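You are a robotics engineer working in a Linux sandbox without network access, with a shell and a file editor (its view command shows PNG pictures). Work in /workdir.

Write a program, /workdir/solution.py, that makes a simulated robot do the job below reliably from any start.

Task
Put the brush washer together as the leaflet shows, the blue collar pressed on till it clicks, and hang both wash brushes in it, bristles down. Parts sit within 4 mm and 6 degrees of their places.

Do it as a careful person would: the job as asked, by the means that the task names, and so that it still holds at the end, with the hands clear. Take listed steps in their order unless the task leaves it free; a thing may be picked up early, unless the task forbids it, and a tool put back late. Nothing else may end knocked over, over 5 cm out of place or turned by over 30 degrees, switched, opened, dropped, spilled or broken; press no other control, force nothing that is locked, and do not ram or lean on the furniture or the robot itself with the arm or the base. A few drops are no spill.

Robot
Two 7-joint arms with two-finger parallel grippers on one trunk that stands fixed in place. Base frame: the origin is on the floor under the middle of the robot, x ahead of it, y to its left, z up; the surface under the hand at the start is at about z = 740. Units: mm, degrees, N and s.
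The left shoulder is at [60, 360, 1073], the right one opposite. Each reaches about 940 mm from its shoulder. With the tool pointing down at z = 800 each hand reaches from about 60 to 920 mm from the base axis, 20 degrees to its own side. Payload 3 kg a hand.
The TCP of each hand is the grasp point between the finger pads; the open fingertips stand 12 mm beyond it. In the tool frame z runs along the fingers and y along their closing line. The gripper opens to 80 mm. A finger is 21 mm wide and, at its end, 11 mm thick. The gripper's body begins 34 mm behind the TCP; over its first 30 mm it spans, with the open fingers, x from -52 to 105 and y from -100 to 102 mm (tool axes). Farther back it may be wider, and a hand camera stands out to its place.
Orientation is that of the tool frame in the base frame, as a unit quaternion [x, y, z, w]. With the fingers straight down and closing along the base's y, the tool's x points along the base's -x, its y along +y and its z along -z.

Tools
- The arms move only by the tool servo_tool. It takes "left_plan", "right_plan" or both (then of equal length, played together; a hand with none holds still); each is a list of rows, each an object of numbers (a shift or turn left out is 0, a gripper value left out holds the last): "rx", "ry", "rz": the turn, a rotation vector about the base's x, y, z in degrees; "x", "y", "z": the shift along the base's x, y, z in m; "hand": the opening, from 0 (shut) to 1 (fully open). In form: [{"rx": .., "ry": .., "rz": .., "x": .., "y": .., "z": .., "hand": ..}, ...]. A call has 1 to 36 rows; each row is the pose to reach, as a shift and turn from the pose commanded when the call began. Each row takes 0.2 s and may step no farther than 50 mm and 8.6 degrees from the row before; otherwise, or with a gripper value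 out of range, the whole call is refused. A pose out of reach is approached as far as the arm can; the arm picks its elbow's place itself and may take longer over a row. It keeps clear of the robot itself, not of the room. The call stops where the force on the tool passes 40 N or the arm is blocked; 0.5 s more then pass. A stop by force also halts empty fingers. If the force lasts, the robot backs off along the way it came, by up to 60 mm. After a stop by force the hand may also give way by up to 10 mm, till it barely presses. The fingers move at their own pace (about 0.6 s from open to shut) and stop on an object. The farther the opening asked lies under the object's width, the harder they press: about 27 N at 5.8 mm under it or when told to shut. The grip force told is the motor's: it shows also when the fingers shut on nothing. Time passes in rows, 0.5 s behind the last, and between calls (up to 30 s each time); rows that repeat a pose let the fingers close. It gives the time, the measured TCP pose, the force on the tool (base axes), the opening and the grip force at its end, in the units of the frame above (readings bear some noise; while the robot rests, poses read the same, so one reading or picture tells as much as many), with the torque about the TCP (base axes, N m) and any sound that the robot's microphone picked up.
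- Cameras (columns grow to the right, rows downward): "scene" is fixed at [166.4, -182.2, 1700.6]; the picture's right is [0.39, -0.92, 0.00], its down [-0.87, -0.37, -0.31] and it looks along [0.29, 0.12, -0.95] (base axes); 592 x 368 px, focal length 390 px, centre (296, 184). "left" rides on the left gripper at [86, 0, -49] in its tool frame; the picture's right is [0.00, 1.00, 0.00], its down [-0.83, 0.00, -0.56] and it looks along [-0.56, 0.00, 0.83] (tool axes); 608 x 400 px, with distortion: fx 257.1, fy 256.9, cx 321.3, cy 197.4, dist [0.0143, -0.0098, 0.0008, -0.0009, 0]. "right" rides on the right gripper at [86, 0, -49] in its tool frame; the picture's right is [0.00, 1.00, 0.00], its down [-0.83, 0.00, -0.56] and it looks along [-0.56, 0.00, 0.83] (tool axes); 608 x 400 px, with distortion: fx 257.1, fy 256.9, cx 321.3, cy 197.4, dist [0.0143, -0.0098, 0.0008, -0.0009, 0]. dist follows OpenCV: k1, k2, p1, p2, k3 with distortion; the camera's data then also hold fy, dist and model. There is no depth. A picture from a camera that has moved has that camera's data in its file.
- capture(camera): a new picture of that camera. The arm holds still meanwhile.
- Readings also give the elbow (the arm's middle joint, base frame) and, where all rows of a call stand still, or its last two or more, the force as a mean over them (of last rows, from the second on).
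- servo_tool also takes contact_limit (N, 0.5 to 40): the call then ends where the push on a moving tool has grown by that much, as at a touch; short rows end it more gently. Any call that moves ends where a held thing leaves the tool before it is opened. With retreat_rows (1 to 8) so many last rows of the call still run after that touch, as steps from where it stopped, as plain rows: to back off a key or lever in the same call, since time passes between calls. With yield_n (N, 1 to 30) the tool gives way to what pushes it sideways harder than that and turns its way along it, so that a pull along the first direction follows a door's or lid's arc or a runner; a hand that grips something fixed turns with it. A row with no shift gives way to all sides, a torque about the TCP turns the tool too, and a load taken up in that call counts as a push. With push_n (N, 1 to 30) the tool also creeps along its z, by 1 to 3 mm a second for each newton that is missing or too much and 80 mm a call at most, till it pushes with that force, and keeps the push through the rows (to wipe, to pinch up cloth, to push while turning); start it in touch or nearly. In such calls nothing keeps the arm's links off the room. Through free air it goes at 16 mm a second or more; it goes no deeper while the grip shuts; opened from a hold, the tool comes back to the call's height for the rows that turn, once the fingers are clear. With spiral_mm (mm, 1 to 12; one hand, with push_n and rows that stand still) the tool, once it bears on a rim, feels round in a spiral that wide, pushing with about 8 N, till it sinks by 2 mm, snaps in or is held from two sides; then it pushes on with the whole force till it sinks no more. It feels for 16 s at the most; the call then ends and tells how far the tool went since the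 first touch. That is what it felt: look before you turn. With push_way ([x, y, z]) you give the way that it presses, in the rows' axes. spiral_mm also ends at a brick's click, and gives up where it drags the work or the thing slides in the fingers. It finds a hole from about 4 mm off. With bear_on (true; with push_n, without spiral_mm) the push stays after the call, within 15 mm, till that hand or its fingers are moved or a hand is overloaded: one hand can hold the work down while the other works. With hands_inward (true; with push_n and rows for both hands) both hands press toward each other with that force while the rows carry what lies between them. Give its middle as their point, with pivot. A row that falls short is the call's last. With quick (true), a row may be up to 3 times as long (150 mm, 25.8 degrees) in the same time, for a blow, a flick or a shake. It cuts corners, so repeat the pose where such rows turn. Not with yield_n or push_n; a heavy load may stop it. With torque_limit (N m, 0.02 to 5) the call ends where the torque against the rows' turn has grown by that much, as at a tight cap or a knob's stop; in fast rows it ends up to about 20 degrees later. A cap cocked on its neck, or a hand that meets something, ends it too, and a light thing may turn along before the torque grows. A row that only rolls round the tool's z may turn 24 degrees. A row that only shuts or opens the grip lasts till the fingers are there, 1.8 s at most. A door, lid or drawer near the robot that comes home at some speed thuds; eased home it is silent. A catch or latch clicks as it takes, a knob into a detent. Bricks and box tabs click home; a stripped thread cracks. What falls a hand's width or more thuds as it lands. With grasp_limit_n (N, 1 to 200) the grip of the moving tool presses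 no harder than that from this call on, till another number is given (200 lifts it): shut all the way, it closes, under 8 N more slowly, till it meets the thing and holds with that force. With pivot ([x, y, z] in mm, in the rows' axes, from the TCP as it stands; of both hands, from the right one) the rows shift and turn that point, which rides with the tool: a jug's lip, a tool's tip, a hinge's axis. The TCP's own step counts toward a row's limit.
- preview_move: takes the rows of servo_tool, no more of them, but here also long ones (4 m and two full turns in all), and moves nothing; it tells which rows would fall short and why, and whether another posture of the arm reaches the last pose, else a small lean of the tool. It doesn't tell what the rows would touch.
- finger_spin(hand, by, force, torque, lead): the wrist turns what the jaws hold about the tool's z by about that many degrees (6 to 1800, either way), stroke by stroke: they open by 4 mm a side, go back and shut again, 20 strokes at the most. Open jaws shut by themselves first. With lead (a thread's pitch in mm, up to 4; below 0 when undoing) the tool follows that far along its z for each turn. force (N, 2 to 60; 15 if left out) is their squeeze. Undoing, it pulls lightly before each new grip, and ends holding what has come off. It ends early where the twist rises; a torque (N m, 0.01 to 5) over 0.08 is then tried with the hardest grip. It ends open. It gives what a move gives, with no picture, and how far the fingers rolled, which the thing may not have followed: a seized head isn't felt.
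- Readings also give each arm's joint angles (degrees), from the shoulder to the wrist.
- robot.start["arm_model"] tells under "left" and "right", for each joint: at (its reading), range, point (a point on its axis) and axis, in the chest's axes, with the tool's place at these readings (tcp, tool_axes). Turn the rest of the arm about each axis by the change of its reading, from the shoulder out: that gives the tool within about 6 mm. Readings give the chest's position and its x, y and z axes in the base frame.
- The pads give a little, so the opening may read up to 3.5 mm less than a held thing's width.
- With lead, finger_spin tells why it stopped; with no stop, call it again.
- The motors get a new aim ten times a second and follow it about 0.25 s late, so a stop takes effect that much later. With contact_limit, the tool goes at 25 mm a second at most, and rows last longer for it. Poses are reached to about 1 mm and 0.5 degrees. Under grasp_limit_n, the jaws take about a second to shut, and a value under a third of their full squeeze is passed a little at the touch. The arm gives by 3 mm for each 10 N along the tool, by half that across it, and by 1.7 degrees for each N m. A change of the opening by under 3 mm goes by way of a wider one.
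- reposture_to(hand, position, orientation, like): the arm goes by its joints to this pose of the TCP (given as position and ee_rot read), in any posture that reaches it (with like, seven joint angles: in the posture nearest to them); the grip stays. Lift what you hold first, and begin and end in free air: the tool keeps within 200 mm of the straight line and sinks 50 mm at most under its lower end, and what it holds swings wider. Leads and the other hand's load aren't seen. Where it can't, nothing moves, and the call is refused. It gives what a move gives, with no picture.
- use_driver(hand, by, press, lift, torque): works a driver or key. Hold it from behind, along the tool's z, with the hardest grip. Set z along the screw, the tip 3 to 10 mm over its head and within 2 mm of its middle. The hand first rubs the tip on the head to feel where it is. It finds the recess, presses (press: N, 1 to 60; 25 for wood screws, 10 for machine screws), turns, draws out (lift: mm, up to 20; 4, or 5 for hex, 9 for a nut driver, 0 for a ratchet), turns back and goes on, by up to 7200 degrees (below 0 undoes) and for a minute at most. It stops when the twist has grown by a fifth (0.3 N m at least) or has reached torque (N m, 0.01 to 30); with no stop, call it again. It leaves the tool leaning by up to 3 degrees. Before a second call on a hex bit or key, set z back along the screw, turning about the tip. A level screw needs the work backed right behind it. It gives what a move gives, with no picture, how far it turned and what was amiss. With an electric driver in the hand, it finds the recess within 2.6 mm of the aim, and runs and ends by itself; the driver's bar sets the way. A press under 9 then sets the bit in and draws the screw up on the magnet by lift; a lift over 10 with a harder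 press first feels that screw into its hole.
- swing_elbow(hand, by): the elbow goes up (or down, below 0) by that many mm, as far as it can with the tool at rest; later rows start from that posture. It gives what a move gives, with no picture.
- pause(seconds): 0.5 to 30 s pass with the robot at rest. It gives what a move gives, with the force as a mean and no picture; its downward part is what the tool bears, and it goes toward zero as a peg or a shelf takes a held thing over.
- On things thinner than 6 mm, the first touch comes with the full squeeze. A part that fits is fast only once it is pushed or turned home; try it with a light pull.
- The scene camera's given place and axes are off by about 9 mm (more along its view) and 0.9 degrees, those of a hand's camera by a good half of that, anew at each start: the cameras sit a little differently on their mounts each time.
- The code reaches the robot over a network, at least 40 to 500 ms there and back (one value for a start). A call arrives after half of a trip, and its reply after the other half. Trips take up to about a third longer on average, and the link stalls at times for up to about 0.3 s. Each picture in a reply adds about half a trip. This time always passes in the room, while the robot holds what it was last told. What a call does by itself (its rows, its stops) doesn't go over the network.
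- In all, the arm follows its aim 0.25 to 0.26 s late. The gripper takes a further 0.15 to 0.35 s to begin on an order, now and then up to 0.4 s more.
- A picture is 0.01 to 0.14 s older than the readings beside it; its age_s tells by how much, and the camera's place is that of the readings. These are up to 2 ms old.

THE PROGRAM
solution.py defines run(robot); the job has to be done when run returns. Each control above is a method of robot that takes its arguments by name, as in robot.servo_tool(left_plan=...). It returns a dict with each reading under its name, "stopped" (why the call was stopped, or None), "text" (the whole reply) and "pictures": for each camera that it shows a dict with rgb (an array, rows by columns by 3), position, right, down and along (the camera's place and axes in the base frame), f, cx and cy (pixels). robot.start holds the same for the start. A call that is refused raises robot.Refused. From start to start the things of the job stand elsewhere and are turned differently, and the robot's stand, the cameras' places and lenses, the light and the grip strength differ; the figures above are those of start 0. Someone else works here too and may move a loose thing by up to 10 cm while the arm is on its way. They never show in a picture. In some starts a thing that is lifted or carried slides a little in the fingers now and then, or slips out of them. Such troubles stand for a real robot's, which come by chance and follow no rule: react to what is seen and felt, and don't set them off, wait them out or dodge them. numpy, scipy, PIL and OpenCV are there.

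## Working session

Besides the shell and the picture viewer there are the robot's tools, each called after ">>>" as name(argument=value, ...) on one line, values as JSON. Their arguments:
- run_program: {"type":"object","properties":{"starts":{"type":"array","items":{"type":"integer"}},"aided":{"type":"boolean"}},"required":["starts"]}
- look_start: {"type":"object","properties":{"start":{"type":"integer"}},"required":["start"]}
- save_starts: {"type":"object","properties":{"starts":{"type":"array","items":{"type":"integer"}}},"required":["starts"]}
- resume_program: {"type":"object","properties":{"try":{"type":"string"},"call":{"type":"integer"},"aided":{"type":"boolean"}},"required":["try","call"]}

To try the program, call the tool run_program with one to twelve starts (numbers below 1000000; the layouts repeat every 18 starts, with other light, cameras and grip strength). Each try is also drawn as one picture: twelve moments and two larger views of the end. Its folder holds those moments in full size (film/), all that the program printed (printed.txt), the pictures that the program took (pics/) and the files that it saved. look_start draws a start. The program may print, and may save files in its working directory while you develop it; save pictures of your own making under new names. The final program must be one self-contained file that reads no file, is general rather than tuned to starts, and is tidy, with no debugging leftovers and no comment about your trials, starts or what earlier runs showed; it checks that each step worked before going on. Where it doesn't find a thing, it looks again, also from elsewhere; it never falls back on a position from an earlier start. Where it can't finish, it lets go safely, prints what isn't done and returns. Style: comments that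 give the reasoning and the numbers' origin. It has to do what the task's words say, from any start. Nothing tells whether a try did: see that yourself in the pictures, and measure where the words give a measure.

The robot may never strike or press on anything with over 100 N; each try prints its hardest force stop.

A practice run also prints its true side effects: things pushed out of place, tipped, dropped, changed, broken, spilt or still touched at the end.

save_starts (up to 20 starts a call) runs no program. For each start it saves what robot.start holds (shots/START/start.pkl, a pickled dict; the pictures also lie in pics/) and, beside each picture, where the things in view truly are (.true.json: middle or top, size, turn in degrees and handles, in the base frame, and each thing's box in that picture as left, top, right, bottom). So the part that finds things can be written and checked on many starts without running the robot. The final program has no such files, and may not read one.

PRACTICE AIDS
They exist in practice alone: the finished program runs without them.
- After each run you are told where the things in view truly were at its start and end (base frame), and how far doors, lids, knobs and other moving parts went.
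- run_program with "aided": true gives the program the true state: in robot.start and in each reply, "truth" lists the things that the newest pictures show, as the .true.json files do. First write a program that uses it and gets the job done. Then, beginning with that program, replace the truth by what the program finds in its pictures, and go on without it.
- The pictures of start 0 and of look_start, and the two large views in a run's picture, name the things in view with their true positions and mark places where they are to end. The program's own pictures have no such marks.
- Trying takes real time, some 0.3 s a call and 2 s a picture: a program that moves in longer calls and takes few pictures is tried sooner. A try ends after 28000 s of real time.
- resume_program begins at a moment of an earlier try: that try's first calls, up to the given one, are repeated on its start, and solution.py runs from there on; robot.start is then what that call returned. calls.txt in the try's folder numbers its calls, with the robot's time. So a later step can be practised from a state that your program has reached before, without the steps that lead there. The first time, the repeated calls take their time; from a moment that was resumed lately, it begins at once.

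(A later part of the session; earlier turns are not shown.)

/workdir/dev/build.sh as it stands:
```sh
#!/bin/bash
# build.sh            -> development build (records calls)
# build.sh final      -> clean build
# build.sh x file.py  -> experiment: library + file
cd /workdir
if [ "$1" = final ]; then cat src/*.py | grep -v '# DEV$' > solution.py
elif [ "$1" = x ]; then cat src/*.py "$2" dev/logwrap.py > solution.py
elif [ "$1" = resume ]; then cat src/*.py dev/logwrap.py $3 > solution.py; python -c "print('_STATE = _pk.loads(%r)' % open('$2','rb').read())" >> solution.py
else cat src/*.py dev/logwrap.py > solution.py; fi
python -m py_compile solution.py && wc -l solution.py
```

```bash
cd /workdir; sed -n 1,290p src/h_job.py
```

```text
# ------------------------------------------------- keeping track of the things

class Eyes:
    """Finds the things with the hand cameras and keeps their poses up to date."""

    def __init__(self, robot):
        self.room = Room()
        self.things, self.doubted = self.room.things, self.room.doubted
        self.arms = left, right = Arm(robot, 'left', self.room), Arm(robot, 'right', self.room)
        left.other, right.other = right, left
        self.surveyed = False
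        self.fitted = []        # the parts that are in their places

    def unfit(self, name):
        """Notes that a part may have left its place, and with it what it bears."""
        self.doubted.add(name)
        self.fitted.remove(name)
        for borne in [part for part in self.fitted if BEARER[part] == name]:
            self.unfit(borne)

    def others(self, name):
        return [thing for thing in self.things.values() if thing.name != name]

    def gaze(self, arm, target, toward, dip, distance):
        """A picture of a point from about this side, or from as near to that as the arm can get."""
        options = list(itertools.product((0, 20, -20, 45, -45, 80, -80), (0, 12, -12), (0, 50, 110)))
        goals = [viewpoint(target, toward + a, dip + b, distance + c) for a, b, c in options]
        costs = [abs(a) / 15 + abs(b) / 10 + c / 60 for a, b, c in options]
        if apart(arm.other.T, goals[0])[0] < 420:
            arm.other.park()
        arm.go(goals, costs, margin=30, opening=80)
        return arm.look()

    def look_round(self, spot, sides):
        """Pictures of a spot from several sides, each a bearing, a dip and a distance, by an empty hand."""
        arm = min((arm for arm in self.arms if not arm.load), key=lambda arm: -arm.side * spot[1])
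        views = []
        for side in sides:
            try:
                views.append(self.gaze(arm, spot, *side))
            except NoWay:
                continue
        return views

    def survey(self):
        """Finds board, leaflet and pot, calibrates both hand cameras on them, and then finds the parts."""
        self.things.clear()
        views, level = [], TABLE + BOARD_THICK
        for x, out, z in ((430, 200, 1080), (380, 260, 1120), (520, 170, 1130)):
            for arm in sorted(self.arms, key=lambda arm: arm.side * arm.T[1, 3]):
                arm.go([shift(x, 30 + arm.side * out, z) @ DOWN], opening=80)
                views.append(arm.look())

            def best(name, area, floor):        # uncalibrated cameras disagree, so each view is searched alone
                return max((find(name, [view], [], area, [floor], count=2) for view in views), key=lambda r: r[1])

            board, board_score = best('board', ((330, -280), (820, 320)), level)
            if board_score > 0.5:
                middle = board.middle[:2]
                leaflet, leaflet_score = best('leaflet', (middle + (160, -220), middle + (340, 220)), TABLE)
                pot, pot_score = best('pot', (middle - (200, 280), middle + (200, 280)), level)
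                if min(leaflet_score, pot_score) > 0.45:
                    break
        else:
            raise Setback('the board, the leaflet or the pot is not to be seen')
        pot, board = (lying(thing.name, shift(0, 0, level - thing.T[2, 3]) @ thing.T) for thing in (pot, board))
        self.things.update(pot=pot, board=board, leaflet=leaflet)
        # A mount's error shows only as the hand turns, so the pot is viewed from well apart and at several slants.
        close, above = [], []
        for arm in self.arms:
            for toward, dip in ((-80, 35), (0, 40), (70, 65)):
                close.append(self.gaze(arm, pot.middle, arm.side * toward, dip, 230))
            above.append(self.gaze(arm, apply(board.T, (10, 170 * arm.side, 0)), 0, 80, 340))
        views = close + views[-2:] + above
        score = calibrate(pot, board, views)
        print('calibrated %.2f' % score, [offset(np.eye(4), a.mount.T) for a in self.arms], pot.T[:3, 3], board.T[:3, 3]) # DEV
        if score < 0.45:
            raise Setback('the pictures of the pot disagree')
        board.T = shift(0, 0, pot.T[2, 3] - board.T[2, 3]) @ board.T        # its rounded rim makes it seem lower
        self.things['leaflet'] = lying('leaflet', leaflet.T)
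        refine(self.things['leaflet'], views, [pot], (8, 6, 4, 3, 2, 1.5))
        bench = board.middle[:2] - (230, 480), board.middle[:2] + (300, 480)
        for name in ('collar', 'hanger', 'yellow', 'green', 'sieve', 'post'):      # the plain ones last, by elimination
            if not self.spot(name, views, bench):
                self.doubted.add(name)
        self.surveyed = True

    def spot(self, name, views, area):
        """Seeks a loose part in the pictures, and notes it if it is there."""
        level = self.things['board'].T[2, 3]
        floors = [level, level - BOARD_THICK] + [level + 8] * (name in ('post', 'yellow', 'green'))     # on its rests
        thing, score = find(name, views, self.others(name), area, floors)
        print('   spot', name, '%.2f' % score, thing and (thing.middle, thing.T[:3, 2])) # DEV
        if score > 0.5:
            self.things[name] = thing
        return score > 0.5

    def move_washer(self, T):
        """Gives the pot this pose, and takes what is in it along."""
        step, self.things['pot'].T = T @ inv(self.things['pot'].T), T
        for name in self.fitted:
            self.things[name].T = step @ self.things[name].T

    def see_washer(self, views, slack=3):
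        """Fits the pot anew, and tells how well it is borne out. A view from the side is vague about distance, so
        unless the pot has plainly moved, what was known of it counts too and the views are brought into line with it."""
        parts, moved, kept = self.room.parts(), self.standing_pot(slack), self.standing_pot(0.5)

        def forget_noise():
            for view in views:
                view.noise.T = view.noise.guess

        forget_noise()
        fit([moved], views, parts, cameras=0)
        moved_score = support(moved, views, parts)
        fit([kept], views, parts, (3, 2, 1.5, 1.5))
        pot, score = kept, support(kept, views, parts)
        if moved_score > score + 0.03:
            pot, score = moved, moved_score
            forget_noise()
        if score > 0.4 or slack > 3:
            self.move_washer(pot.T)
        return score

    def standing_pot(self, slack):
        """The pot to be fitted: it may slide and turn on the board, but neither rise nor tip."""
        return Thing('pot', self.things['pot'].T, (slack, slack, 0.01, 0.001, 0.001, slack))

    def spot_washer(self, views, area):
        """Seeks the pot, with what is in it, in the pictures."""
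        before = self.things['pot'].T
        loose = [thing for thing in self.others('pot') if thing.name not in self.fitted]
        found = []
        for T in [before] + Chart('pot', views, loose, area).scan('pot', LIES['pot'][0], [before[2, 3]], 8):
            self.move_washer(T)
            self.see_washer(views, 10)
            found.append((self.see_washer(views), self.things['pot'].T))
        score, T = max(found, key=lambda row: row[0])
        print('   spot washer %.2f' % score, T[:3, 3]) # DEV
        self.move_washer(T if score > 0.5 else before)
        return score > 0.5

    def view_washer(self):
        """Pictures of the washer from above and from sides where the post stands clear, with the pot fitted to them."""
        pot = self.things['pot'].T
        sides = sorted(bearing(pot[:3, :3] @ heading(off)) for off in (60, -60, 120, -120))
        sides = [(toward, 32, 280) for toward in sides if abs(toward) < 115] + [(0, 60, 280)]
        views = self.look_round(apply(pot, (0, 0, 90)), sides)
        if not views or self.see_washer(views) < 0.4:
            self.doubted.add('pot')
            raise Setback('the pot is not where it was')
        return views

    def spot_on_washer(self, name, views):
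        """Seeks a part in its place or caught above it, upright or askew, and notes it if it is there."""
        home, depth = seat(name, self.things, self.things[name].T), HANDLING[name].depth
        mouth = shift(home[:3, 3] + depth * Z)
        tips = [np.eye(4)] + [turn(heading(way), tip) for tip in (7, 16) for way in range(0, 360, 60)]
        trials = [mouth @ tip @ inv(mouth) @ shift(0, 0, up) @ home for tip in tips for up in np.arange(0, depth + 6, 8)]
        part = Thing(name, home, (8, 8, depth, 15, 15, 15))
        score = polish(part, views, self.room.parts(), trials, 0.6)
        print('   on washer', name, '%.2f' % score, offset(home, part.T)) # DEV
        if score > 0.45:
            self.things[name] = part
        return score > 0.45

    def seek(self, name):
        """Looks for a thing that is not where it was thought to be: round there first, then all over the bench."""
        board, last = self.things['board'].T, self.things.get(name)
        if last and name != 'pot':
            if norm((last.middle - self.things['pot'].middle)[:2]) < 90 and BEARER[name] in ('pot', *self.fitted):
                self.things[name] = Thing(name, seat(name, self.things, last.T))
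                views = self.view_washer()
                if self.in_place(name, views) or self.spot_on_washer(name, views):
                    self.doubted.discard(name)
                    return
            del self.things[name]
        spots = [np.r_[last.middle[:2], TABLE + 20]] if last else []
        spots += [apply(board, (x, y, 0)) for x, y in ((0, 0), (-60, 230), (-60, -230), (150, 230), (150, -230))]
        for spot in spots:
            views = self.look_round(spot, ((-50, 55, 330), (50, 55, 330), (0, 80, 330)))
            area = spot[:2] - 260, spot[:2] + 260
            if views and (self.spot_washer(views, area) if name == 'pot' else self.spot(name, views, area)):
                self.doubted.discard(name)
                return
        raise Setback(f'the {name} is not to be found')

    def still_there(self, thing, view):
        """Fits a part in a new close view, and tells whether it lies where it did."""
        before = thing.T
        thing.expect((2, 2, 0.7, 1.5, 1.5, 2), shift(thing.middle))
        fit([thing], [view], self.others(thing.name), cameras=0)
        score = support(thing, [view], self.others(thing.name))     # seen end on, paint looks pale, so only edges count
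        moved = np.linalg.norm(apply(thing.T, SKIN[thing.name]) - apply(before, SKIN[thing.name]), axis=1).max()
        print('   there', thing.name, '%.2f moved %.1f' % (score, moved), offset(before, thing.T)) # DEV
        return score > 0.4 and moved < 5

    def see_held(self, arm):
        """Measures, with both cameras, how the part lies in the fingers and where its place is."""
        name, views = arm.load, [arm.look(), arm.other.look()]
        # The pads fix a part sideways; between them it may slide and swivel.
        part = self.things[name] = Thing(name, arm.T @ squared(arm.hold), (4, 0.5, 4, 0.5, 8, 0.5), arm.T)
        everything = self.room.parts()
        slides = [(0, 0, 0, 0, swivel, 0) for swivel in (6, 13, 21, 30)]
        slides += [(x, 0, z, 0, 0, 0) for far in (5, 10, 16) for x, z in ((far, 0), (0, far), (far, far), (far, -far))]
        score = polish(part, views, everything, jostled(part, arm.T, slides), 0.6)
        pot_score = self.see_washer(views)
        if pot_score < 0.4:
            self.doubted.add('pot')
            raise Setback('the pot is not where it was')
        if score < 0.4:
            raise Setback(f'the {name} is not to be made out in the fingers')
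        pot, bearer = self.standing_pot(0.5), Thing(BEARER[name], self.things[BEARER[name]].T, PLAY)
        fit([part, pot] + [bearer] * (bearer.name != 'pot'), views, everything, (3, 2, 1.5, 1.5))
        self.move_washer(pot.T)
        if bearer.name != 'pot':
            if support(bearer, views, everything) < 0.35:
                self.unfit(bearer.name)
                raise Setback(f'the {bearer.name} is not in its place')
            self.things[bearer.name] = bearer
        print('   held', name, 'score %.2f pot %.2f' % (score, pot_score), 'slid', offset(arm.T, part.T @ inv(arm.hold)), 'off', offset(seat(name, self.things, part.T), part.T), np.array([support(t, [v], everything) for t in (part, bearer) for v in views])) # DEV
        arm.hold = inv(arm.T) @ part.T

    def seated(self, name):
        """Whether a part, as last seen, sits in its place. The task allows 4 mm and 6 degrees."""
        T = inv(self.things['pot'].T) @ self.things[name].T
        print('   seated', name, apply(T, MIDDLE[name]) - MIDDLE[name] - PLACE[name], 'tilt %.1f' % angle(T[:3, 2], Z)) # DEV
        return norm(apply(T, MIDDLE[name]) - MIDDLE[name] - PLACE[name]) < 3.8 and angle(T[:3, 2], Z) < 5.5

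    def in_place(self, name, views):
        """Whether the pictures show a part in its place. Its joint leaves it little play, save upward."""
        start = seat(name, self.things, self.things[name].T)
        side, tip = {'sieve': (1.5, 1), 'post': (0.2, 0.4)}.get(name, (0.5, 1.2))
        part = Thing(name, start, (side, side, 2, tip, tip, tip), start @ shift(0, 0, HANDLING[name].depth))
        score = refine(part, views, self.room.parts(), (4, 3, 2, 1.5, 1.5))
        print('   in place', name, '%.2f' % score) # DEV
        if score > 0.42:
            self.things[name] = part
        return score > 0.42 and self.seated(name)


# -------------------------------------------------------------------- the job

class Job(Eyes):
    TRIES = 8       # setbacks on one step before it is given up

    def __init__(self, robot):
        super().__init__(robot)
        self.failed_grips = []
        self.setbacks = Counter()
        self.checked = False

    # -- picking

    def pick(self, name):
        """Takes a part so that it can go into the washer. If it lies too awkwardly, it is first laid down elsewhere."""
        for detours in range(3):
            thing, (depth, _, fall) = self.things[name], HANDLING[name]
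            plan = plan_pick(self.room, self.arms, thing, seats(name, self.things), depth, fall, self.failed_grips)
            if plan is None or (plan[0] > 11 and not detours):      # the usual plans cost 2 to 8
                detour = plan_pick(self.room, self.arms, thing, free_spots(self.room, thing), 10, 6, self.failed_grips)
                if detour:
                    self.lay_down(self.take(thing, *detour[1:]))
                    self.seek(name)
                    continue
            if plan is None:
                break
            return self.take(thing, *plan[1:])
        self.doubted.add(name)
        raise Setback(f'no grip on the {name} leads to its place')

    def take(self, thing, arm, lie, grip):
        name, thing.T = thing.name, lie
        tool = lie @ grip.tool
        # Till the part is in the hand, any setback means that it is sought anew and this grip is thought less of.
        self.doubted.add(name)
        self.failed_grips.append((arm, tool))
        arm.other.park()
        far = np.array(stand_offs(self.room, name, tool, grip.width))
        arm.go([[withdrawn(tool, d), tool, shift(0, 0, 60) @ tool] for d in far], far / 25, 10, opening_for(grip.width))
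        # It is looked at from close by, and again between the fingers, as someone may have moved it meanwhile.
        for _ in range(2):
            if not self.still_there(thing, arm.look()):
                raise Setback(f'the {name} is not where it was')
            tool = thing.T @ grip.tool
            # A fingertip that grazes the bench in the last 3 mm is near enough.
            if max(apart(arm.T, tool)) > 1.5 and arm.line(tool, contact_limit=6) and max(apart(arm.T, tool)) > 3:
                raise Setback(f'the hand touched something on its way to the {name}')
```

```bash
cd /workdir; sed -n 290,560p src/h_job.py; cat dev/logwrap.py
```

```text
                raise Setback(f'the hand touched something on its way to the {name}')
        arm.grip(0)
        print('   gap', arm.gap, 'miss', offset(tool, arm.T), arm.force) # DEV
        if not -4.5 < arm.gap - grip.width < 3:     # the pads give by up to 3.5 mm
            raise Setback(f'the fingers did not close on the {name} as they should')
        self.doubted.discard(name)
        self.failed_grips.pop()
        arm.load, arm.hold, arm.width = name, squared(inv(arm.T) @ thing.T), grip.width
        gripped, tools = arm.T, [shift(0, 0, up) @ arm.T for up in range(60, 200, 20)]
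        free = self.room.clearance(carried(part_balls(name, arm.hold), tools), skip=[name]) > 12
        if arm.line(tools[free.argmax()], contact_limit=10):
            arm.line(gripped, contact_limit=5)
            self.failed_grips.append((arm, tool))
            self.let_go(arm)
            raise Setback(f'the {name} is caught on something')
        return arm

    def let_go(self, arm):
        """Opens the fingers a little and draws them back. Where the part then lies remains to be seen."""
        self.doubted.add(arm.load)
        self.things[arm.load].T, arm.load = arm.T @ arm.hold, None
        arm.grip(min(80, arm.width + 12))
        arm.line(withdrawn(arm.T, 50), contact_limit=10)

    def lay_down(self, arm):
        """Puts the held part on a free spot of the board."""
        thing = self.things[arm.load]
        thing.T = arm.T @ arm.hold
        ways, tight = landings(self.room, arm.load, arm.hold, arm.width, free_spots(self.room, thing, arm.T), 10, 6)
        arm.other.park()
        lowest = ways[arm.go(ways, tight, margin=8), 1]
        arm.line(shift(0, 0, -1) @ lowest, contact_limit=4)
        self.let_go(arm)

    # -- placing

    def post_watcher(self, arm, place):
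        """Sends the other hand to look from the side at where the part goes in."""
        name = arm.load
        mouth = place[:3, 3] + HANDLING[name].depth * Z
        points = mouth + np.array([(0, 0, 0), (0, 0, 10), (0, 0, -15), (0, 0, 25), (0, 0, 50)])
        links = arm.chain.balls(arm.q)[0]
        blockers = np.vstack([carried(hand_balls(arm.gap), [arm.T, shift(0, 0, -30) @ arm.T]).reshape(-1, 4), links])
        if name == 'post':      # the pot may stand in front of its socket
            blockers = np.vstack([blockers, [(*apply(self.things['pot'].T, (0, 0, z)), 46) for z in (30, 50)]])
        poses, costs = watch_poses(mouth, points, blockers, np.cross(arm.T[:3, 1], Z))
        # The working hand will go lower yet, and then back; the watcher must stay clear of all that.
        seated = place @ inv(arm.hold)
        swept = carried(hand_balls(80), [arm.T, between(arm.T, seated, 0.5), seated, withdrawn(seated, 55)]).reshape(-1, 4)
        swept = np.vstack([swept[::2], links])
        order = np.argsort(costs)
        poses, costs = np.array(poses)[order], costs[order]
        costs[spacing(carried(hand_balls(80)[::2], poses), swept) < APART + 10 * min(self.setbacks[name], 4)] = np.inf
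        try:
            i = arm.other.go(poses, costs, opening=80)
            print('   watcher cost %.1f' % costs[i], (poses[i] @ MOUNT)[:3, 3] - mouth, 'jaw', arm.T[:3, 1], arm.other.q) # DEV
            return True # DEV
        except NoWay:       # the working hand's own camera has to do
            arm.other.park()

    def aim(self, arm, height):
        """The tool's pose for the part to be so high over its place."""
        return shift(0, 0, height) @ seat(arm.load, self.things, arm.T @ arm.hold) @ inv(arm.hold)

    def height(self, arm):
        return apply(arm.T @ arm.hold, (0, 0, 0))[2] - seat(arm.load, self.things, arm.T @ arm.hold)[2, 3]

    def tell(self, arm, what): # DEV
        print('  ', what, 'h %.1f' % self.height(arm), 'off', offset(self.aim(arm, self.height(arm)) @ arm.hold, arm.T @ arm.hold), 'F', arm.force, 'tq', arm.torque, 'gap', arm.gap, _extra(arm)) # DEV

    def bring(self, arm):
        """Carries the part over its place and measures it there. Tells how far short of its place the hand must stop."""
        name, (depth, _, fall) = arm.load, HANDLING[arm.load]
        for _ in range(3):
            places, planned = seats(name, self.things), arm.hold
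            ways, tight = landings(self.room, name, arm.hold, arm.width, places, depth, fall)
            arm.other.park()
            i = arm.go(ways, tight, margin=6)
            self.post_watcher(arm, places[i])
            self.see_held(arm)
            # If it has slid in the fingers, the hand may no longer fit where it was planned to go.
            way, tight = landings(self.room, name, arm.hold, arm.width,
                                  np.array([seat(name, self.things, arm.T @ arm.hold)]), depth, fall)
            if np.isfinite(tight[0]) and apart(planned, arm.hold)[1] < 10:
                return way[0, 1, 2, 3] - self.aim(arm, 0)[2, 3]
        raise NoWay(f'the {name} does not keep its place in the fingers')

    def align(self, arm):
        """Brings the part to just above where it goes in, correcting by sight."""
        depth = HANDLING[arm.load].depth
        arm.line(self.aim(arm, depth + 7), contact_limit=6)
        for _ in range(3):
            self.see_held(arm)
            goal = self.aim(arm, depth + 3)
            far = norm((goal @ arm.hold - arm.T @ arm.hold)[:2, 3])
            arm.line(goal, contact_limit=6)
            if far < 0.8:       # the arm does not land more exactly than that
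                break
        self.tell(arm, 'hover') # DEV

    def insert(self, arm, short):
        """Lowers the part into its place and presses it home, till the cameras show it there."""
        name, (depth, press, _) = arm.load, HANDLING[arm.load]
        for attempt in range(4):
            self.align(arm)
            arm.line(self.aim(arm, short or -3), contact_limit=5)
            self.tell(arm, 'lowered') # DEV
            if self.height(arm) > depth - 3:        # it stands on the rim of its hole
                if not attempt:
                    continue
                arm.play([arm.T] * 3, push_n=10, push_way=[0, 0, -1], spiral_mm=2.5 + attempt)
                self.tell(arm, 'spiral') # DEV
                arm.play([shift(0, 0, up) @ arm.T for up in (3, 5, 5)])     # takes back the push
                arm.play(paced([arm.T, shift(0, 0, short - 3 - self.height(arm)) @ arm.T], 10), contact_limit=5)
                self.tell(arm, 'after spiral') # DEV
            unlatched = name == 'collar' and not self.room.latched
            if press and self.height(arm) < depth - 3 and (self.height(arm) > 1 or unlatched):
                arm.press(press, max(0, self.height(arm)))
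                self.tell(arm, 'pressed') # DEV
            if press:       # pressing may have pushed it up between the pads
                self.see_held(arm)
            if norm((self.aim(arm, 0) @ arm.hold - arm.T @ arm.hold)[:2, 3]) < 4:       # else it went down beside the hole
                if name == 'collar':        # pressed right down it has latched, even if the click was missed
                    self.room.latched |= self.height(arm) < 1
                if self.room.latched if name == 'collar' else self.height(arm) < short + 3.5:
                    return
            arm.line(shift(0, 0, depth + 5 - self.height(arm)) @ arm.T, contact_limit=10)
        raise Setback(f'the {name} does not go in')

    def install(self, name):
        """Fits one part, from wherever it is."""
        if name in self.doubted:
            self.seek(name)
            if self.seated(name):       # it was there already, or has fallen into its place
                self.fitted.append(name)
                return
        for arm in self.arms:
            if arm.load not in (None, name):
                self.lay_down(arm)
        arm = next((arm for arm in self.arms if arm.load), None) or self.pick(name)
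        try:
            short = self.bring(arm)
        except NoWay:       # not with this grip
            self.lay_down(arm)
            raise
        _checkpoint(self) # DEV
        self.insert(arm, short if short > 1 else 0)
        self.let_go(arm)
        views = [arm.look(), arm.other.look()]
        self.see_washer(views)
        if not self.in_place(name, views):
            raise Setback(f'the {name} is not seen in its place')
        self.doubted.discard(name)
        self.fitted.append(name)
        self.failed_grips.clear()

    def click(self):
        """Presses on a collar that lies in its place but is out of its catch, with shut fingertips on its rim."""
        if not self.in_place('collar', self.view_washer()):
            self.unfit('collar')
            raise Setback('the collar is not in its place')
        pot = self.things['pot'].T
        arm = sorted(self.arms, key=lambda arm: -arm.side * pot[1, 3])[self.setbacks['click'] % 2]
        arm.other.park()
        arm.grip(0)
        spots = np.array(list(itertools.product(range(0, 360, 30), (0, 15, 30), (0, 90, 180, 270))))
        # The fingertips start 8 mm over the flange, and the hand may lean outward to clear the hanger.
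        tools = np.array([pot @ turn(Z, side) @ shift(44, 0, COLLAR_SEAT + 20) @ turn(Y, lean) @ turn(Z, spin)
                          @ withdrawn(DOWN, 12) for side, lean, spin in spots])
        ways = np.stack([withdrawn(tools, 40), tools, shift(0, 0, -8) @ tools], 1)
        free = self.room.clearance(carried(hand_balls(0), ways.reshape(-1, 4, 4)), skip=['collar']).reshape(-1, 3).min(1)
        cost = np.where(free > 4, spots[:, 1] / 15, np.inf)
        for _ in range(2):
            i = arm.go(ways, cost, margin=8)
            arm.line(tools[i], contact_limit=5)
            arm.press(HANDLING['collar'].press / 2, 8)
            arm.line(ways[i, 0], contact_limit=10)
            if self.room.latched:
                return
            cost += 5 * np.cos(np.radians(spots[:, 0] - spots[i, 0]))
        self.room.latched = True        # pressed down on both sides it has latched, even if the click was missed

    def last_look(self):
        """Checks the whole washer once more."""
        for arm in self.arms:
            arm.park()
        views = self.view_washer()
        amiss = [name for name in ORDER[1:] if not self.in_place(name, views)]      # the collar shuts the sieve in
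        for name in amiss[::-1]:
            self.unfit(name)
        if amiss:
            raise Setback(f'not seen in place: {", ".join(amiss)}')
        self.checked = True

    # -- going on after a setback

    def back_off(self):
        """Takes the hands out from among the things, the way they came in."""
        for arm in self.arms:
            if arm.load:
                near = norm((self.aim(arm, 0) - arm.T)[:2, 3]) < 30
                rise = HANDLING[arm.load].depth + 35 - self.height(arm) if near else 25 - arm.clearance(arm.q)[0]
                if rise > 5:
                    arm.line(shift(0, 0, rise) @ arm.T, contact_limit=15)
                continue
            if THINNEST < arm.gap < 70 and arm.squeeze > 5:
                arm.grip(min(80, arm.gap + 14))
            if self.room.clearance(carried(arm.tool_balls(), [arm.T]))[0] < 25:
                arm.line(withdrawn(arm.T, 55), contact_limit=15)

    def undone(self):
        """The steps that are left, in their order."""
        return (['survey'] * (not self.surveyed) + ['click'] * ('collar' in self.fitted and not self.room.latched)
                + [name for name in ORDER if name not in self.fitted] + ['last look'] * (not self.checked))

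    def do(self):
        """Takes the next step till none is left, or till one has failed too often."""
        stumbled = False
        while (steps := self.undone()) and self.setbacks[steps[0]] < self.TRIES:
            step = steps[0]
            try:
                if stumbled:
                    self.back_off()
                _checkpoint(self) # DEV
                if step == 'survey':
                    self.survey()
                    continue
                if 'pot' in self.doubted:
                    self.seek('pot')
                {'click': self.click, 'last look': self.last_look}.get(step, functools.partial(self.install, step))()
                stumbled = False
            except Setback as setback:
                print(f'{step}: {setback}')
                _setback(self) # DEV
                self.setbacks[step] += 1
                stumbled = True

    def leave(self):
        """Puts down what is still held and takes both hands clear, as far as that can be done."""
        for action in (self.back_off, *(functools.partial(self.clear_hand, arm) for arm in 2 * self.arms)):
            try:
                action()
            except Setback as setback:
                print(setback)

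    def clear_hand(self, arm):
        if arm.load:
            try:
                self.lay_down(arm)
            except NoWay:       # then it goes straight down, till it rests on whatever is there
                arm.line(shift(0, 0, TABLE - part_balls(arm.load, arm.T @ arm.hold)[:, 2].min()) @ arm.T, contact_limit=4)
                self.let_go(arm)
        arm.park()


def run(robot):
    job = Job(robot)
    _restore(job) # DEV
    try:
        job.do()
    finally:
        job.leave()
    undone = job.undone()
    print(f'Not done: {", ".join(undone)}.' if undone else 'The brush washer is put together, with both brushes in it.')


# ---- development only: record all calls for replay
import pickle as _pk, time as _tm, traceback as _tb
np.set_printoptions(suppress=True, linewidth=170, precision=2)
_run = run
import builtins as _b
_LOG = open('log.txt', 'w')
def print(*a, **k):
    _b.print(*a, **k, file=_LOG, flush=True)
    if not str(a[0]).startswith((' ', '--', '!!', 'calib')): _b.print(*a, **k)
class _Rec:
    def __init__(s, r):
        s._r = r; s.start = dict(_STATE['start'], **r.start) if _STATE else r.start; s.Refused = r.Refused; s.log = [('start', {}, s._slim(s.start))]
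    def _slim(s, d):
        d = dict(d)
        if d.get('pictures'):
            d['pictures'] = {k: dict(p, rgb=cv2.imencode('.png', np.asarray(p['rgb'], np.uint8))[1]) for k, p in d['pictures'].items()}
        return d
    def __getattr__(s, n):
        def f(**kw):
            try: d = getattr(s._r, n)(**kw)
            except s.Refused as e:
                s.log.append((n, kw, {'refused': str(e)})); print('   [refused]', n, str(e)[:200]); raise
            s.log.append((n, kw, s._slim(d))); return d
        return f
def run(robot):
    r = _Rec(robot); globals()['_R'] = r; t = _tm.time()
    try: _run(r)
    finally:
        _pk.dump(r.log, open('calls.pkl', 'wb')); print('calls', len(r.log), 'pictures', sum(l[0] == 'capture' for l in r.log), 'real %.0f cpu %.0f' % (_tm.time() - t, _tm.process_time()))
_STATE = None
def _checkpoint(job):
    n = len(_R.log) - 1 + (_STATE or {}).get('n', 0)
    print('-- call', n, 'clock', job.arms[0].reply.get('clock'), 'cpu %.0f' % _tm.process_time(), job.fitted)
    _pk.dump(dict(n=n, things={k: t.T for k, t in job.things.items()}, mounts=[a.mount.T for a in job.arms], fitted=list(job.fitted), doubted=set(job.doubted), loads=[(a.load, a.hold, a.width) for a in job.arms],
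                  start={k: v for k, v in _R.start.items() if k != 'pictures'}), open('state_%d.pkl' % n, 'wb'))
def _setback(job):
    print('!! setback at call', len(_R.log) - 1, [(a.hand, a.load, a.gap, a.T[:3, 3]) for a in job.arms], job.doubted)
    globals()['_N'] = globals().get('_N', 0) + 1
    if _N > _MAXN: job.TRIES = 0
_MAXN = 10
def _restore(job):
    if _STATE:
        job.things.update({k: lying(k, T) for k, T in _STATE['things'].items()}); job.fitted += _STATE['fitted']; job.surveyed = True; job.room.latched = 'collar' in job.fitted; job.doubted.update(_STATE.get('doubted', ()))
        for a, T, l in zip(job.arms, _STATE['mounts'], _STATE['loads']): a.mount.T = T; a.load, a.hold, a.width = l
def _extra(arm):
    return {k: (v[:150] if isinstance(v, str) else v) for k, v in arm.reply.items() if k not in ('text', 'pictures', 'clock', 'truth', 'stopped', 'stops so far') and not k.startswith(('left_', 'right_', 'chest')) and 'allow' not in k}
```

```bash
cd /workdir; cat dev/t4.py; cat dev/brief.sh; dev/build.sh resume runs/018_start30/state_113.pkl; cd dev; (OMP_NUM_THREADS=1 timeout 3000 python t4.py 12 0 1 2 3 4 5 6 7 > a.log 2>&1 &) ; (OMP_NUM_THREADS=1 timeout 3000 python t4.py 8 9 10 11 13 14 15 17 16 > b.log 2>&1 &)
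```

```text
# planner dry run on the truth of all layouts
from off import *
from fake import Fake
def truth_of(s):
    T={}
    for f in glob.glob(f'/workdir/shots/{s}/**/*.true.json',recursive=True):
        for t in json.load(open(f))['things']: T[t['name']]=t
    return T
import builtins,os,off
off._DBG=bool(os.environ.get('N'))
_p=builtins.print
def print(*a,**k):
    if not str(a[0]).startswith('   '): _p(*a,**k)
import off; off.print=print
for s in map(int,sys.argv[1:]):
    r=Fake(s); job=Job(r); T=truth_of(s); th=job.things; out='start %d:'%s; t0=time.time()
    b=T[NAMES['board']]; B=shift(*b['centre'][:2],751)@turn(Z,(b['yaw']+45)%90-45); th['board']=lying('board',B)
    l=T.get(NAMES['leaflet']); th['leaflet']=lying('leaflet',shift(*l['centre'][:2],740)@turn(Z,(l['yaw']+45)%90-45)@shift(-96,0,0) if l else B@shift(232,0,-10.7))
    p=T[NAMES['pot']]; th['pot']=lying('pot',shift(*p['centre'][:2],751)@turn(Z,p['yaw'])@shift(-11.5,0,0))
    for n,z in(('sieve',42.5),('collar',12.6)):
        k=T.get(NAMES[n],dict(centre=apply(B,(0,300,z)))); th[n]=lying(n,shift(*k['centre'][:2],max(k['centre'][2]-z,740)))
    k=T.get(NAMES['hanger'],dict(centre=apply(B,(100,-300,2)),yaw=0)); th['hanger']=lying('hanger',shift(k['centre'])@turn(Z,k['yaw'])@shift(40.3,0,-12.8))
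    th['post']=lying('post',B@shift(110,5,13)@turn(Z,90)@turn(Y,90)@shift(0,0,-65.5))
    for n,y in(('yellow',-131),('green',-196)): th[n]=lying(n,B@shift(45.5,y,14.3)@turn(Z,180)@turn(Y,90))
    for a in job.arms: a.park()
    for n in ORDER:
      if os.environ.get('N') and n not in os.environ['N']:
        if ORDER.index(n)<ORDER.index(os.environ['N'].split(',')[0]): th[n].T=seats(n,th)[0]
        continue
      for rep in range(2):
        H=HANDLING[n]
        try:
            st='plan'; places=seats(n,th); d,f=H.depth,H.fall; plan=plan_pick(job.room,job.arms,th[n],places,d,f); sh=plan is None or (plan[0]>11 and not rep)
            if sh:
                out+=' SHIFT(%s)'%(plan and round(plan[0])); places=free_spots(job.room,th[n]); d,f=10,5; plan=plan_pick(job.room,job.arms,th[n],places,d,f)
                if plan is None: raise Setback('no grip')
            c,arm,th[n].T,grip=plan
            arm.other.park(); tool=th[n].T@grip.tool; st='approach'; g0=job.room.clearance(carried(hand_balls(opening_for(grip.width)),[tool]),skip=[n])[0]
            far=np.array(stand_offs(job.room,n,tool,grip.width)); arm.go([[withdrawn(tool, d), tool, shift(0, 0, 60) @ tool] for d in far], far/25, 10, opening_for(grip.width))
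            arm.line(tool); arm.grip(grip.width); arm.load,arm.hold,arm.width=n,inv(grip.tool),grip.width; arm.line(shift(0,0,60)@tool); st='carry'
            ways,tight=landings(job.room,n,arm.hold,grip.width,places,d,f); i=arm.go(ways,tight,margin=8); st='watch'
            if not sh and not job.post_watcher(arm,places[i]): out+=' NOWATCH'
            arm.line(ways[i,1]); out+=' %s %s %.1f z%d/%d g%.0f/%.0f |'%(n[:3],arm.hand[0],c,grip.tool[2,3],angle(grip.tool[:3,2],-Z),g0,4/tight[i])
            th[n].T=places[i]; arm.load=None; arm.grip(min(80,grip.width+12)); arm.line(withdrawn(arm.T,50))
            if not sh: break
        except Setback as e:
            out+=' FAILED %s %s %s |'%(n,st,e); th[n].T=seats(n,th)[0]
            for a in job.arms: a.load=None
            break
    _p(out,'%.0fs'%(time.time()-t0),flush=True)
#!/bin/bash
# setbacks and oddities of runs
for r in "$@"; do echo "== $r"; grep -E "^(survey|sieve|collar|post|hanger|yellow|green|last look):|lost:|short|leant|refused|spiral h|Not done|put together|Error|^calls|on washer|heard (pop|thud|crack)" $r/log.txt | cut -c1-170; 
awk '/^   held/{s=$0; sub(/.*slid \[/,"",s); sub(/\].*/,"",s); split(s,a," "); if (a[1]^2+a[3]^2>9 || a[5]^2>9) print "   SLID",$2,$4,s}' $r/log.txt; done
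1905 solution.py
```

>>> resume_program(try="018_start30", call=113)

```text
start 30: the program ran to its end; ended at 796 s after 190 calls; force stops 0; side effects: none; picture: runs/019_start30/film.png
truly, at the start (base frame, mm): washer pot middle [542.0, 151.0, 789.0], turned 132.0 degrees; scrub sieve middle [474.0, 381.0, 789.0], turned -2.0 degrees; square post middle [657.0, 144.0, 764.0], turned -98.0 degrees; brush hanger middle [658.0, -35.0, 764.0], turned 55.0 degrees; green wash brush middle [497.0, -57.0, 765.0], turned -90.0 degrees; yellow wash brush middle [497.0, 8.0, 765.0], turned -90.0 degrees; splash collar middle [633.0, 366.0, 763.0], turned -23.0 degrees; brush washer board middle [547.0, 139.0, 753.0], turned -90.0 degrees; brush washer leaflet middle [863.0, 67.0, 873.0], turned -93.0 degrees
truly, at the end (base frame, mm): washer pot middle [542.0, 151.0, 789.0], turned 132.0 degrees; scrub sieve middle [550.0, 142.0, 805.0], turned -82.0 degrees; square post middle [509.0, 187.0, 831.0], turned -138.0 degrees; brush hanger middle [536.0, 157.0, 886.0], turned 132.0 degrees; green wash brush middle [562.0, 130.0, 878.0], turned 177.0 degrees; yellow wash brush middle [540.0, 155.0, 879.0], turned -45.0 degrees; splash collar middle [550.0, 143.0, 832.0], turned -87.0 degrees
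hanger: the post is not in its place
post: no grip on the post leads to its place
The brush washer is put together, with both brushes in it.
calls 191 pictures 77 real 725 cpu 118
```

```bash
cd /workdir; cut -c1-220 runs/019_start30/log.txt; cat dev/a.log dev/b.log
```

```text
-- call 113 clock 299.1 cpu 1 ['sieve', 'post']
      follow left [ -24.    9.   28.  123.   22.   57. -118.] [   3.    8.   -0.  122.   27.   59. -121.] (0.5388253216543227, 0.2880153700916399) False
   in place collar 0.83
   seated collar [0.24 0.26 1.12] tilt 0.2
   seated collar [0.24 0.26 1.12] tilt 0.2
-- call 124 clock 328.9 cpu 6 ['sieve', 'post', 'collar']
      follow left [  2. -21.  38. 158. -14.  25.  64.] [ 30. -17.   8. 156. -34.  29.  78.] (0.7901157502381775, 0.3812365099635529) False
   in place collar 0.83
   seated collar [0.27 0.27 1.09] tilt 0.2
      heard snap
-- call 138 clock 366.2 cpu 12 ['sieve', 'post', 'collar']
   plan hanger left cost 2.1 grip at [ 0.  0. 25.] along [ 0.  0. -1.] x [ 1. -0.  0.]
   there hanger 0.82 moved 0.9 [ 0.48  0.4   0.03  1.05  0.11 -0.15]
   there hanger 0.74 moved 1.2 [ 0.5  -0.09  0.54 -0.95  0.23  0.09]
   gap 18.6 miss [-0.91  0.19 -0.04  0.81  0.23  0.34] [ 0.02 -0.02  0.17]
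   watcher cost 3.6 [  71.99 -268.68  112.38] jaw [0.73 0.68 0.01] [  27.8   12.7    2.7  114.5   42.3   51.5 -101.5]
hanger: the post is not in its place
!! setback at call 35 [('left', 'hanger', 18.6, array([507.5, 188.3, 960.5])), ('right', None, 79.8, array([ 553.6,   14.5, 1015. ]))] {'post'}
-- call 148 clock 387.5 cpu 21 ['sieve', 'collar']
   in place post 0.00
   on washer post 0.19 [-5.41 -2.88 35.63  8.63 -8.58 -0.01]
   spot post 0.43 (array([503.06, 103.44, 758.79]), array([-0.65,  0.73,  0.22]))
   spot post 0.27 (array([287.81, 214.24, 753.89]), array([ 1.  ,  0.01, -0.02]))
   spot post 0.48 (array([286.07, 306.9 , 761.35]), array([-1.  , -0.04,  0.03]))
      follow right [ 54. -18. -27. 152. -11.  44. -14.] [ 22. -16.   6. 152.   3.  43. -25.] (1.5746133729856986, 0.4545310610111418) False
   spot post 0.51 (array([505.86, 117.83, 755.41]), array([-0.68,  0.73,  0.03]))
   seated post [-51.02  48.48 -73.88] tilt 88.4
post: no grip on the post leads to its place
!! setback at call 68 [('left', None, 30.6, array([608.9, 344.9, 833. ])), ('right', None, 79.8, array([ 289.6, -560.4, 1089.7]))] {'hanger', 'post'}
-- call 181 clock 500.9 cpu 59 ['sieve', 'collar']
      follow left [  0. -22.  40. 158. -11.  24.  61.] [ 30. -17.   8. 156. -34.  29.  78.] (0.9355549459832628, 0.2792521976627454) False
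   in place post 0.02
   on washer post 0.14 [-5.38  0.22 -1.85  7.73 12.93  0.02]
   spot post 0.80 (array([431.29, 118.35, 758.75]), array([0.74, 0.67, 0.08]))
   seated post [ -0.04 103.47 -70.51] tilt 85.7
   plan post left cost 6.8 grip at [-12.5   0.  100. ] along [ 0.84  0.   -0.54] x [-0.54  0.   -0.84]
   there post 0.82 moved 2.5 [ 1.46 -0.34 -1.98 -0.09 -0.43  0.  ]
   there post 0.82 moved 1.3 [ 1.29  0.18 -0.19  0.02 -0.64  0.  ]
   gap 8.9 miss [ 0.09  1.   -0.42 -0.42  0.73 -0.18] [0.05 0.14 0.13]
   watcher cost 3.2 [ -59.99 -223.9    93.65] jaw [ 0.67 -0.74  0.  ] [ 40.7  22.6  -5.5 120.8  72.1  46.1 -69.5]
   held post score 0.75 pot 0.69 slid [ 0.82 -0.66 -1.05  0.15  1.22 -0.17] off [-4.16 -1.25 73.49 -0.21  1.25 -0.41] [0.7  0.76 0.   0.71]
-- call 206 clock 565.0 cpu 78 ['sieve', 'collar']
   held post score 0.76 pot 0.70 slid [ 0.57 -0.14 -0.4  -0.07  0.01  0.11] off [-0.69 -0.21 40.96  0.17 -0.05  0.09] [0.72 0.73 0.57 0.66]
   hover h 36.4 off [ 0.64  0.34  0.    0.17 -0.05  0.09] F [-0.05 -0.02 -0.75] tq [ 0.    0.02 -0.03] gap 8.9 {}
   lowered h 0.1 off [-0.01 -0.17  0.   -0.07  0.04  0.08] F [-0.12 -1.66  6.67] tq [-0.03  0.02  0.  ] gap 8.9 {'stopped in row 6 (left hand)': "the force on the tool changed by as much as was asked; the commanded pose 
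   held post score 0.71 pot 0.67 slid [ 0.17  0.13 -0.24  0.09  0.14 -0.17] off [-0.56 -0.55  0.11 -0.26  0.18  0.34] [0.64 0.65 0.58 0.65]
   in place post 0.74
   seated post [ 0.32 -0.05 -0.49] tilt 0.3
-- call 217 clock 584.8 cpu 79 ['sieve', 'collar', 'post']
   spot hanger 0.85 (array([635.92, 317.48, 755.58]), array([-0.01,  0.  ,  1.  ]))
   seated hanger [  50.04 -181.87 -123.28] tilt 0.4
   plan hanger left cost 1.5 grip at [ 0.  0. 25.] along [ 0.  0. -1.] x [ 1. -0.  0.]
   there hanger 0.81 moved 0.9 [ 0.05 -0.07  0.5   1.04 -0.09 -0.03]
   there hanger 0.69 moved 0.8 [ 0.15 -0.23  0.54  0.09  0.16 -0.07]
   gap 18.8 miss [-0.21 -0.77  0.21 -0.14  0.42  0.07] [0.03 0.25 0.04]
   watcher cost 3.4 [   0.   -278.16  112.38] jaw [ 0.74  0.67 -0.  ] [ 28.3  16.2  -2.2 111.5  50.   67.1 -63.7]
   held hanger score 0.79 pot 0.74 slid [ 0.25  0.1   0.21 -0.22  0.45  0.27] off [ 0.14 -0.44 63.43 -0.15 -0.35 -0.06] [0.75 0.88 0.76 0.8 ]
-- call 234 clock 621.1 cpu 86 ['sieve', 'collar', 'post']
   held hanger score 0.80 pot 0.73 slid [-0.04 -0.05 -0.13  0.   -0.01  0.13] off [-1.01 -0.16 27.74 -0.2   0.17 -0.2 ] [0.75 0.91 0.82 0.77]
   held hanger score 0.79 pot 0.73 slid [ 0.23  0.04 -0.28  0.01 -0.06 -0.01] off [-0.81 -0.13 25.47  0.24 -0.04 -0.12] [0.74 0.89 0.83 0.81]
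   hover h 24.4 off [ 0.83  0.06  0.   -0.26  0.23  0.34] F [ 0.06 -0.31 -0.51] tq [ 0.01  0.   -0.01] gap 18.8 {}
   lowered h 0.7 off [-0.43  0.6  -0.    0.19 -0.2  -0.27] F [0.1 0.1 0.6] tq [ 0.05  0.02 -0.02] gap 18.8 {'stopped in row 5 (left hand)': "the force on the tool changed by as much as was asked; the commanded pose now l
   held hanger score 0.76 pot 0.72 slid [ 0.02  0.02  0.01  0.06 -0.02 -0.07] off [-0.24  0.15  0.67  0.44 -0.17 -0.25] [0.76 0.84 0.79 0.78]
   in place hanger 0.78
   seated hanger [-0.67 -0.77 -0.31] tilt 1.4
-- call 248 clock 642.5 cpu 88 ['sieve', 'collar', 'post', 'hanger']
   plan yellow left cost 5.0 grip at [ -5.   0. 121.] along [ 0.84  0.   -0.54] x [-0.54  0.   -0.84]
   there yellow 0.80 moved 1.3 [-1.04 -0.52 -0.57 -0.05  0.39  0.  ]
   there yellow 0.79 moved 1.1 [ 1.09  0.11 -0.22  0.04 -0.58  0.  ]
   gap 13.2 miss [-0.21 -0.21  0.21  0.17  0.56 -0.18] [-0.11  0.1  -0.11]
      follow right [-44. -25. 106. 126. -13.  33.  77.] [ 54.   9.  12. 123. -49.  45. 100.] (1.701768474533445, 0.4359225345250808) False
   watcher cost 1.6 [-278.16    0.    112.38] jaw [ 0.95 -0.3   0.  ] [ 51.9   8.6  14.  122.6 -48.7  45.2 100.1]
   held yellow score 0.62 pot 0.73 slid [ 2.38 -0.18 -2.49 -0.1  -0.79  0.17] off [ -1.29  -0.23 139.3    0.37  -0.71   0.  ] [0.62 0.59 0.   0.82]
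-- call 260 clock 674.7 cpu 98 ['sieve', 'collar', 'post', 'hanger']
   held yellow score 0.67 pot 0.73 slid [-0.62 -0.13  1.13 -0.04  0.76  0.03] off [ -0.79  -0.1  106.28  -0.1    0.81   0.  ] [0.66 0.64 0.11 0.79]
   hover h 102.0 off [ 1.2  -0.28  0.   -0.14 -0.11 -0.  ] F [-0.18 -0.01 -0.62] tq [ 0.   -0.01  0.03] gap 13.2 {}
   lowered h -0.4 off [-0.97  1.44  0.    0.23  0.13 -0.  ] F [-0.44  0.09  5.77] tq [ 0.02  0.02 -0.01] gap 13.2 {'stopped in row 9 (left hand)': "the force on the tool changed by as much as was asked; the commanded pos
   in place yellow 0.76
   seated yellow [-2.2  -0.91 -0.57] tilt 1.3
-- call 269 clock 701.1 cpu 99 ['sieve', 'collar', 'post', 'hanger', 'yellow']
   plan green right cost 5.9 grip at [ -5.   0. 121.] along [ 0.84  0.   -0.54] x [-0.54  0.   -0.84]
   there green 0.79 moved 2.1 [-1.95  0.77  0.16  0.13  0.85  0.  ]
   there green 0.77 moved 0.8 [ 0.77  0.06 -0.23 -0.01 -0.49  0.  ]
   gap 13.1 miss [ 0.17 -0.46  0.1   0.2   0.56 -0.05] [0.13 1.27 0.08]
      follow right [  -1.   32.   42.   98.   44.   54. -106.] [  24.   26.   10.   97.   61.   63. -112.] (0.8661351416733746, 0.3573602102006431) False
      follow left [-32. -62.  86. 141.  22.  53.  21.] [ 42.  -3.  16. 138. -47.  67.  73.] (0.7503822075393362, 0.31310963819438975) False
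   watcher cost 1.8 [-268.68  -71.99  112.38] jaw [-0.92 -0.38  0.  ] [-31.6 -62.4  86.1 140.8  22.1  53.   21.3]
   held green score 0.71 pot 0.65 slid [ 1.28  0.49  0.68  0.09 -0.58 -0.22] off [  0.79   0.02 138.39   0.05  -0.47   0.  ] [0.81 0.66 0.66 0.83]
-- call 282 clock 744.4 cpu 111 ['sieve', 'collar', 'post', 'hanger', 'yellow']
   held green score 0.75 pot 0.65 slid [-0.1   0.14 -0.38 -0.25 -0.07  0.35] off [  0.25   0.13 106.93   0.08  -0.13   0.  ] [0.8  0.71 0.69 0.8 ]
   hover h 102.0 off [ 0.33  0.05  0.    0.12 -0.1   0.  ] F [ 0.13  0.27 -0.2 ] tq [-0.02  0.03 -0.03] gap 13.1 {}
   lowered h -0.1 off [ 0.69 -0.84  0.   -0.   -0.18 -0.  ] F [ 0.41 -1.02  4.65] tq [ 0.01  0.04 -0.01] gap 13.1 {'stopped in row 9 (right hand)': "the force on the tool changed by as much as was asked; the commanded po
   in place green 0.84
   seated green [-1.38 -0.53 -1.64] tilt 1.7
-- call 291 clock 744.4 cpu 112 ['sieve', 'collar', 'post', 'hanger', 'yellow', 'green']
      follow left [  4. -20.  36. 158. -17.  25.  66.] [ 30. -17.   8. 156. -34.  29.  79.] (1.0613266055707535, 0.22336150904667443) False
   in place collar 0.80
   seated collar [-0.05 -0.01  0.12] tilt 0.3
   in place post 0.74
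   seated post [-0.56 -0.11  0.  ] tilt 0.6
   in place hanger 0.81
   seated hanger [-0.84 -0.18 -0.37] tilt 1.8
   in place yellow 0.82
   seated yellow [-1.84 -0.8  -0.46] tilt 1.8
   in place green 0.80
   seated green [-1.63 -0.92 -1.25] tilt 1.7
The brush washer is put together, with both brushes in it.
calls 191 pictures 77 real 725 cpu 118
start 12: sie l 1.6 z76/0 g60/16 | col l 1.8 z24/0 g12/5 | pos l 5.5 z120/50 g2/27 | han l 2.3 z25/0 g13/10 | yel l 4.8 z121/57 g4/6 | gre r 5.8 z121/57 g4/7 | 87s
start 0: sie r 2.0 z77/0 g55/16 | col l 2.6 z24/0 g12/5 | pos l 5.5 z120/57 g5/27 | han r 2.0 z25/0 g13/10 | yel l 5.1 z121/57 g4/7 | gre l 7.5 z121/65 g3/8 | 77s
start 1: sie l 1.5 z76/0 g60/16 | col l 2.7 z24/0 g10/5 | pos r 7.5 z120/61 g3/27 | han l 2.1 z25/0 g13/10 | yel r 5.6 z121/57 g4/7 | gre r 5.8 z121/57 g4/7 | 74s
start 2: sie l 1.5 z77/0 g60/16 | col l 2.1 z25/0 g10/5 | pos r 4.8 z86/57 g5/17 | han r 1.8 z25/0 g19/10 | SHIFT(None) yel r 12.1 z38/84 g6/7 | yel l 6.2 z121/57 g4/7 | gre l 6.2 z121/65 g3/8 | 113s
start 3: sie l 1.5 z76/0 g60/16 | col l 2.7 z24/0 g9/5 | pos l 5.5 z120/57 g5/43 | han r 3.9 z25/0 g13/10 | yel r 5.3 z121/57 g4/7 | gre r 5.5 z121/57 g4/7 | 91s
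start 4: sie l 2.1 z77/0 g60/16 | col l 2.1 z24/0 g12/5 | pos l 5.3 z86/61 g3/5 | han r 2.8 z25/0 g13/10 | SHIFT(12) yel l 11.5 z82/104 g12/5 | yel l 6.4 z121/65 g3/7 | gre l 6.3 z121/65 g3/8 | 84s
start 5: sie l 2.2 z77/20 g54/15 | col l 2.1 z25/0 g10/5 | pos r 5.2 z86/57 g5/17 | han r 5.6 z27/15 g13/10 | yel l 7.6 z120/57 g3/7 | gre l 4.7 z121/57 g4/7 | 63s
start 6: sie l 1.4 z77/0 g60/16 | col l 2.7 z25/0 g11/5 | pos l 6.0 z120/57 g5/27 | han r 3.4 z25/0 g2/10 | yel l 5.0 z121/57 g4/6 | gre r 6.1 z121/74 g4/9 | 69s
start 7: sie l 2.0 z76/0 g57/16 | col l 2.0 z24/0 g12/5 | pos l 5.3 z86/61 g3/5 | han r 5.2 z27/15 g7/10 | SHIFT(None) yel l 11.3 z82/104 g5/5 | yel l 5.8 z121/57 g4/7 | gre r 5.4 z121/57 g4/7 | 73s
start 8: sie l 1.7 z77/0 g52/16 | col l 2.9 z25/0 g12/5 | pos r 5.3 z120/57 g5/43 | han l 2.6 z25/0 g11/10 | yel l 5.0 z121/57 g4/7 | gre l 4.8 z121/57 g4/7 | 93s
start 9: sie l 2.1 z76/20 g38/15 | col l 1.9 z24/0 g12/5 | pos l 5.3 z86/65 g3/14 | han l 2.4 z25/0 g5/10 | yel l 7.6 z120/57 g3/7 | gre l 4.6 z121/57 g4/7 | 84s
start 10: sie l 1.3 z77/0 g60/16 | col l 2.0 z25/0 g12/5 | pos r 5.8 z120/57 g5/27 | han r 2.8 z25/0 g13/10 | yel l 4.8 z121/57 g4/7 | gre l 6.2 z121/65 g3/8 | 79s
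start 11: sie r 1.8 z77/0 g60/16 | col l 2.8 z25/0 g10/5 | pos l 4.9 z86/57 g5/17 | han r 2.2 z25/0 g12/10 | yel r 5.2 z121/57 g4/7 | gre r 5.7 z121/57 g4/7 | 99s
start 13: sie l 2.4 z76/20 g52/15 | col l 2.2 z24/0 g9/5 | pos l 4.7 z86/57 g5/17 | han r 2.4 z25/0 g13/10 | SHIFT(12) yel l 11.2 z38/74 g8/7 | yel l 7.2 z121/74 g4/7 | gre r 5.4 z121/57 g4/7 | 109s
start 14: sie l 1.3 z76/0 g60/16 | col l 2.3 z25/0 g12/5 | pos r 5.2 z86/57 g5/17 | han r 2.2 z25/0 g6/10 | SHIFT(None) yel r 13.3 z38/84 g6/7 | yel l 7.3 z121/57 g4/7 | gre l 5.0 z121/57 g4/7 | 85s
start 15: sie l 1.3 z76/0 g57/16 | col l 2.6 z25/0 g12/5 | pos r 5.7 z86/61 g3/15 | han r 2.6 z25/0 g13/10 | yel l 8.1 z125/57 g6/12 | gre l 4.9 z121/57 g4/7 | 64s
start 17: sie l 2.0 z77/0 g55/16 | col l 2.1 z25/0 g12/5 | pos l 5.2 z86/61 g3/15 | han r 2.3 z25/0 g13/10 | yel l 9.0 z177/57 g3/53 | gre l 5.1 z121/57 g4/7 | 61s
start 16: sie l 1.5 z76/0 g60/16 | col l 2.2 z25/0 g15/5 | pos r 6.2 z120/61 g3/27 | han r 3.3 z25/0 g11/10 | yel r 5.2 z121/57 g4/7 | gre r 5.8 z121/57 g4/7 | 49s
```

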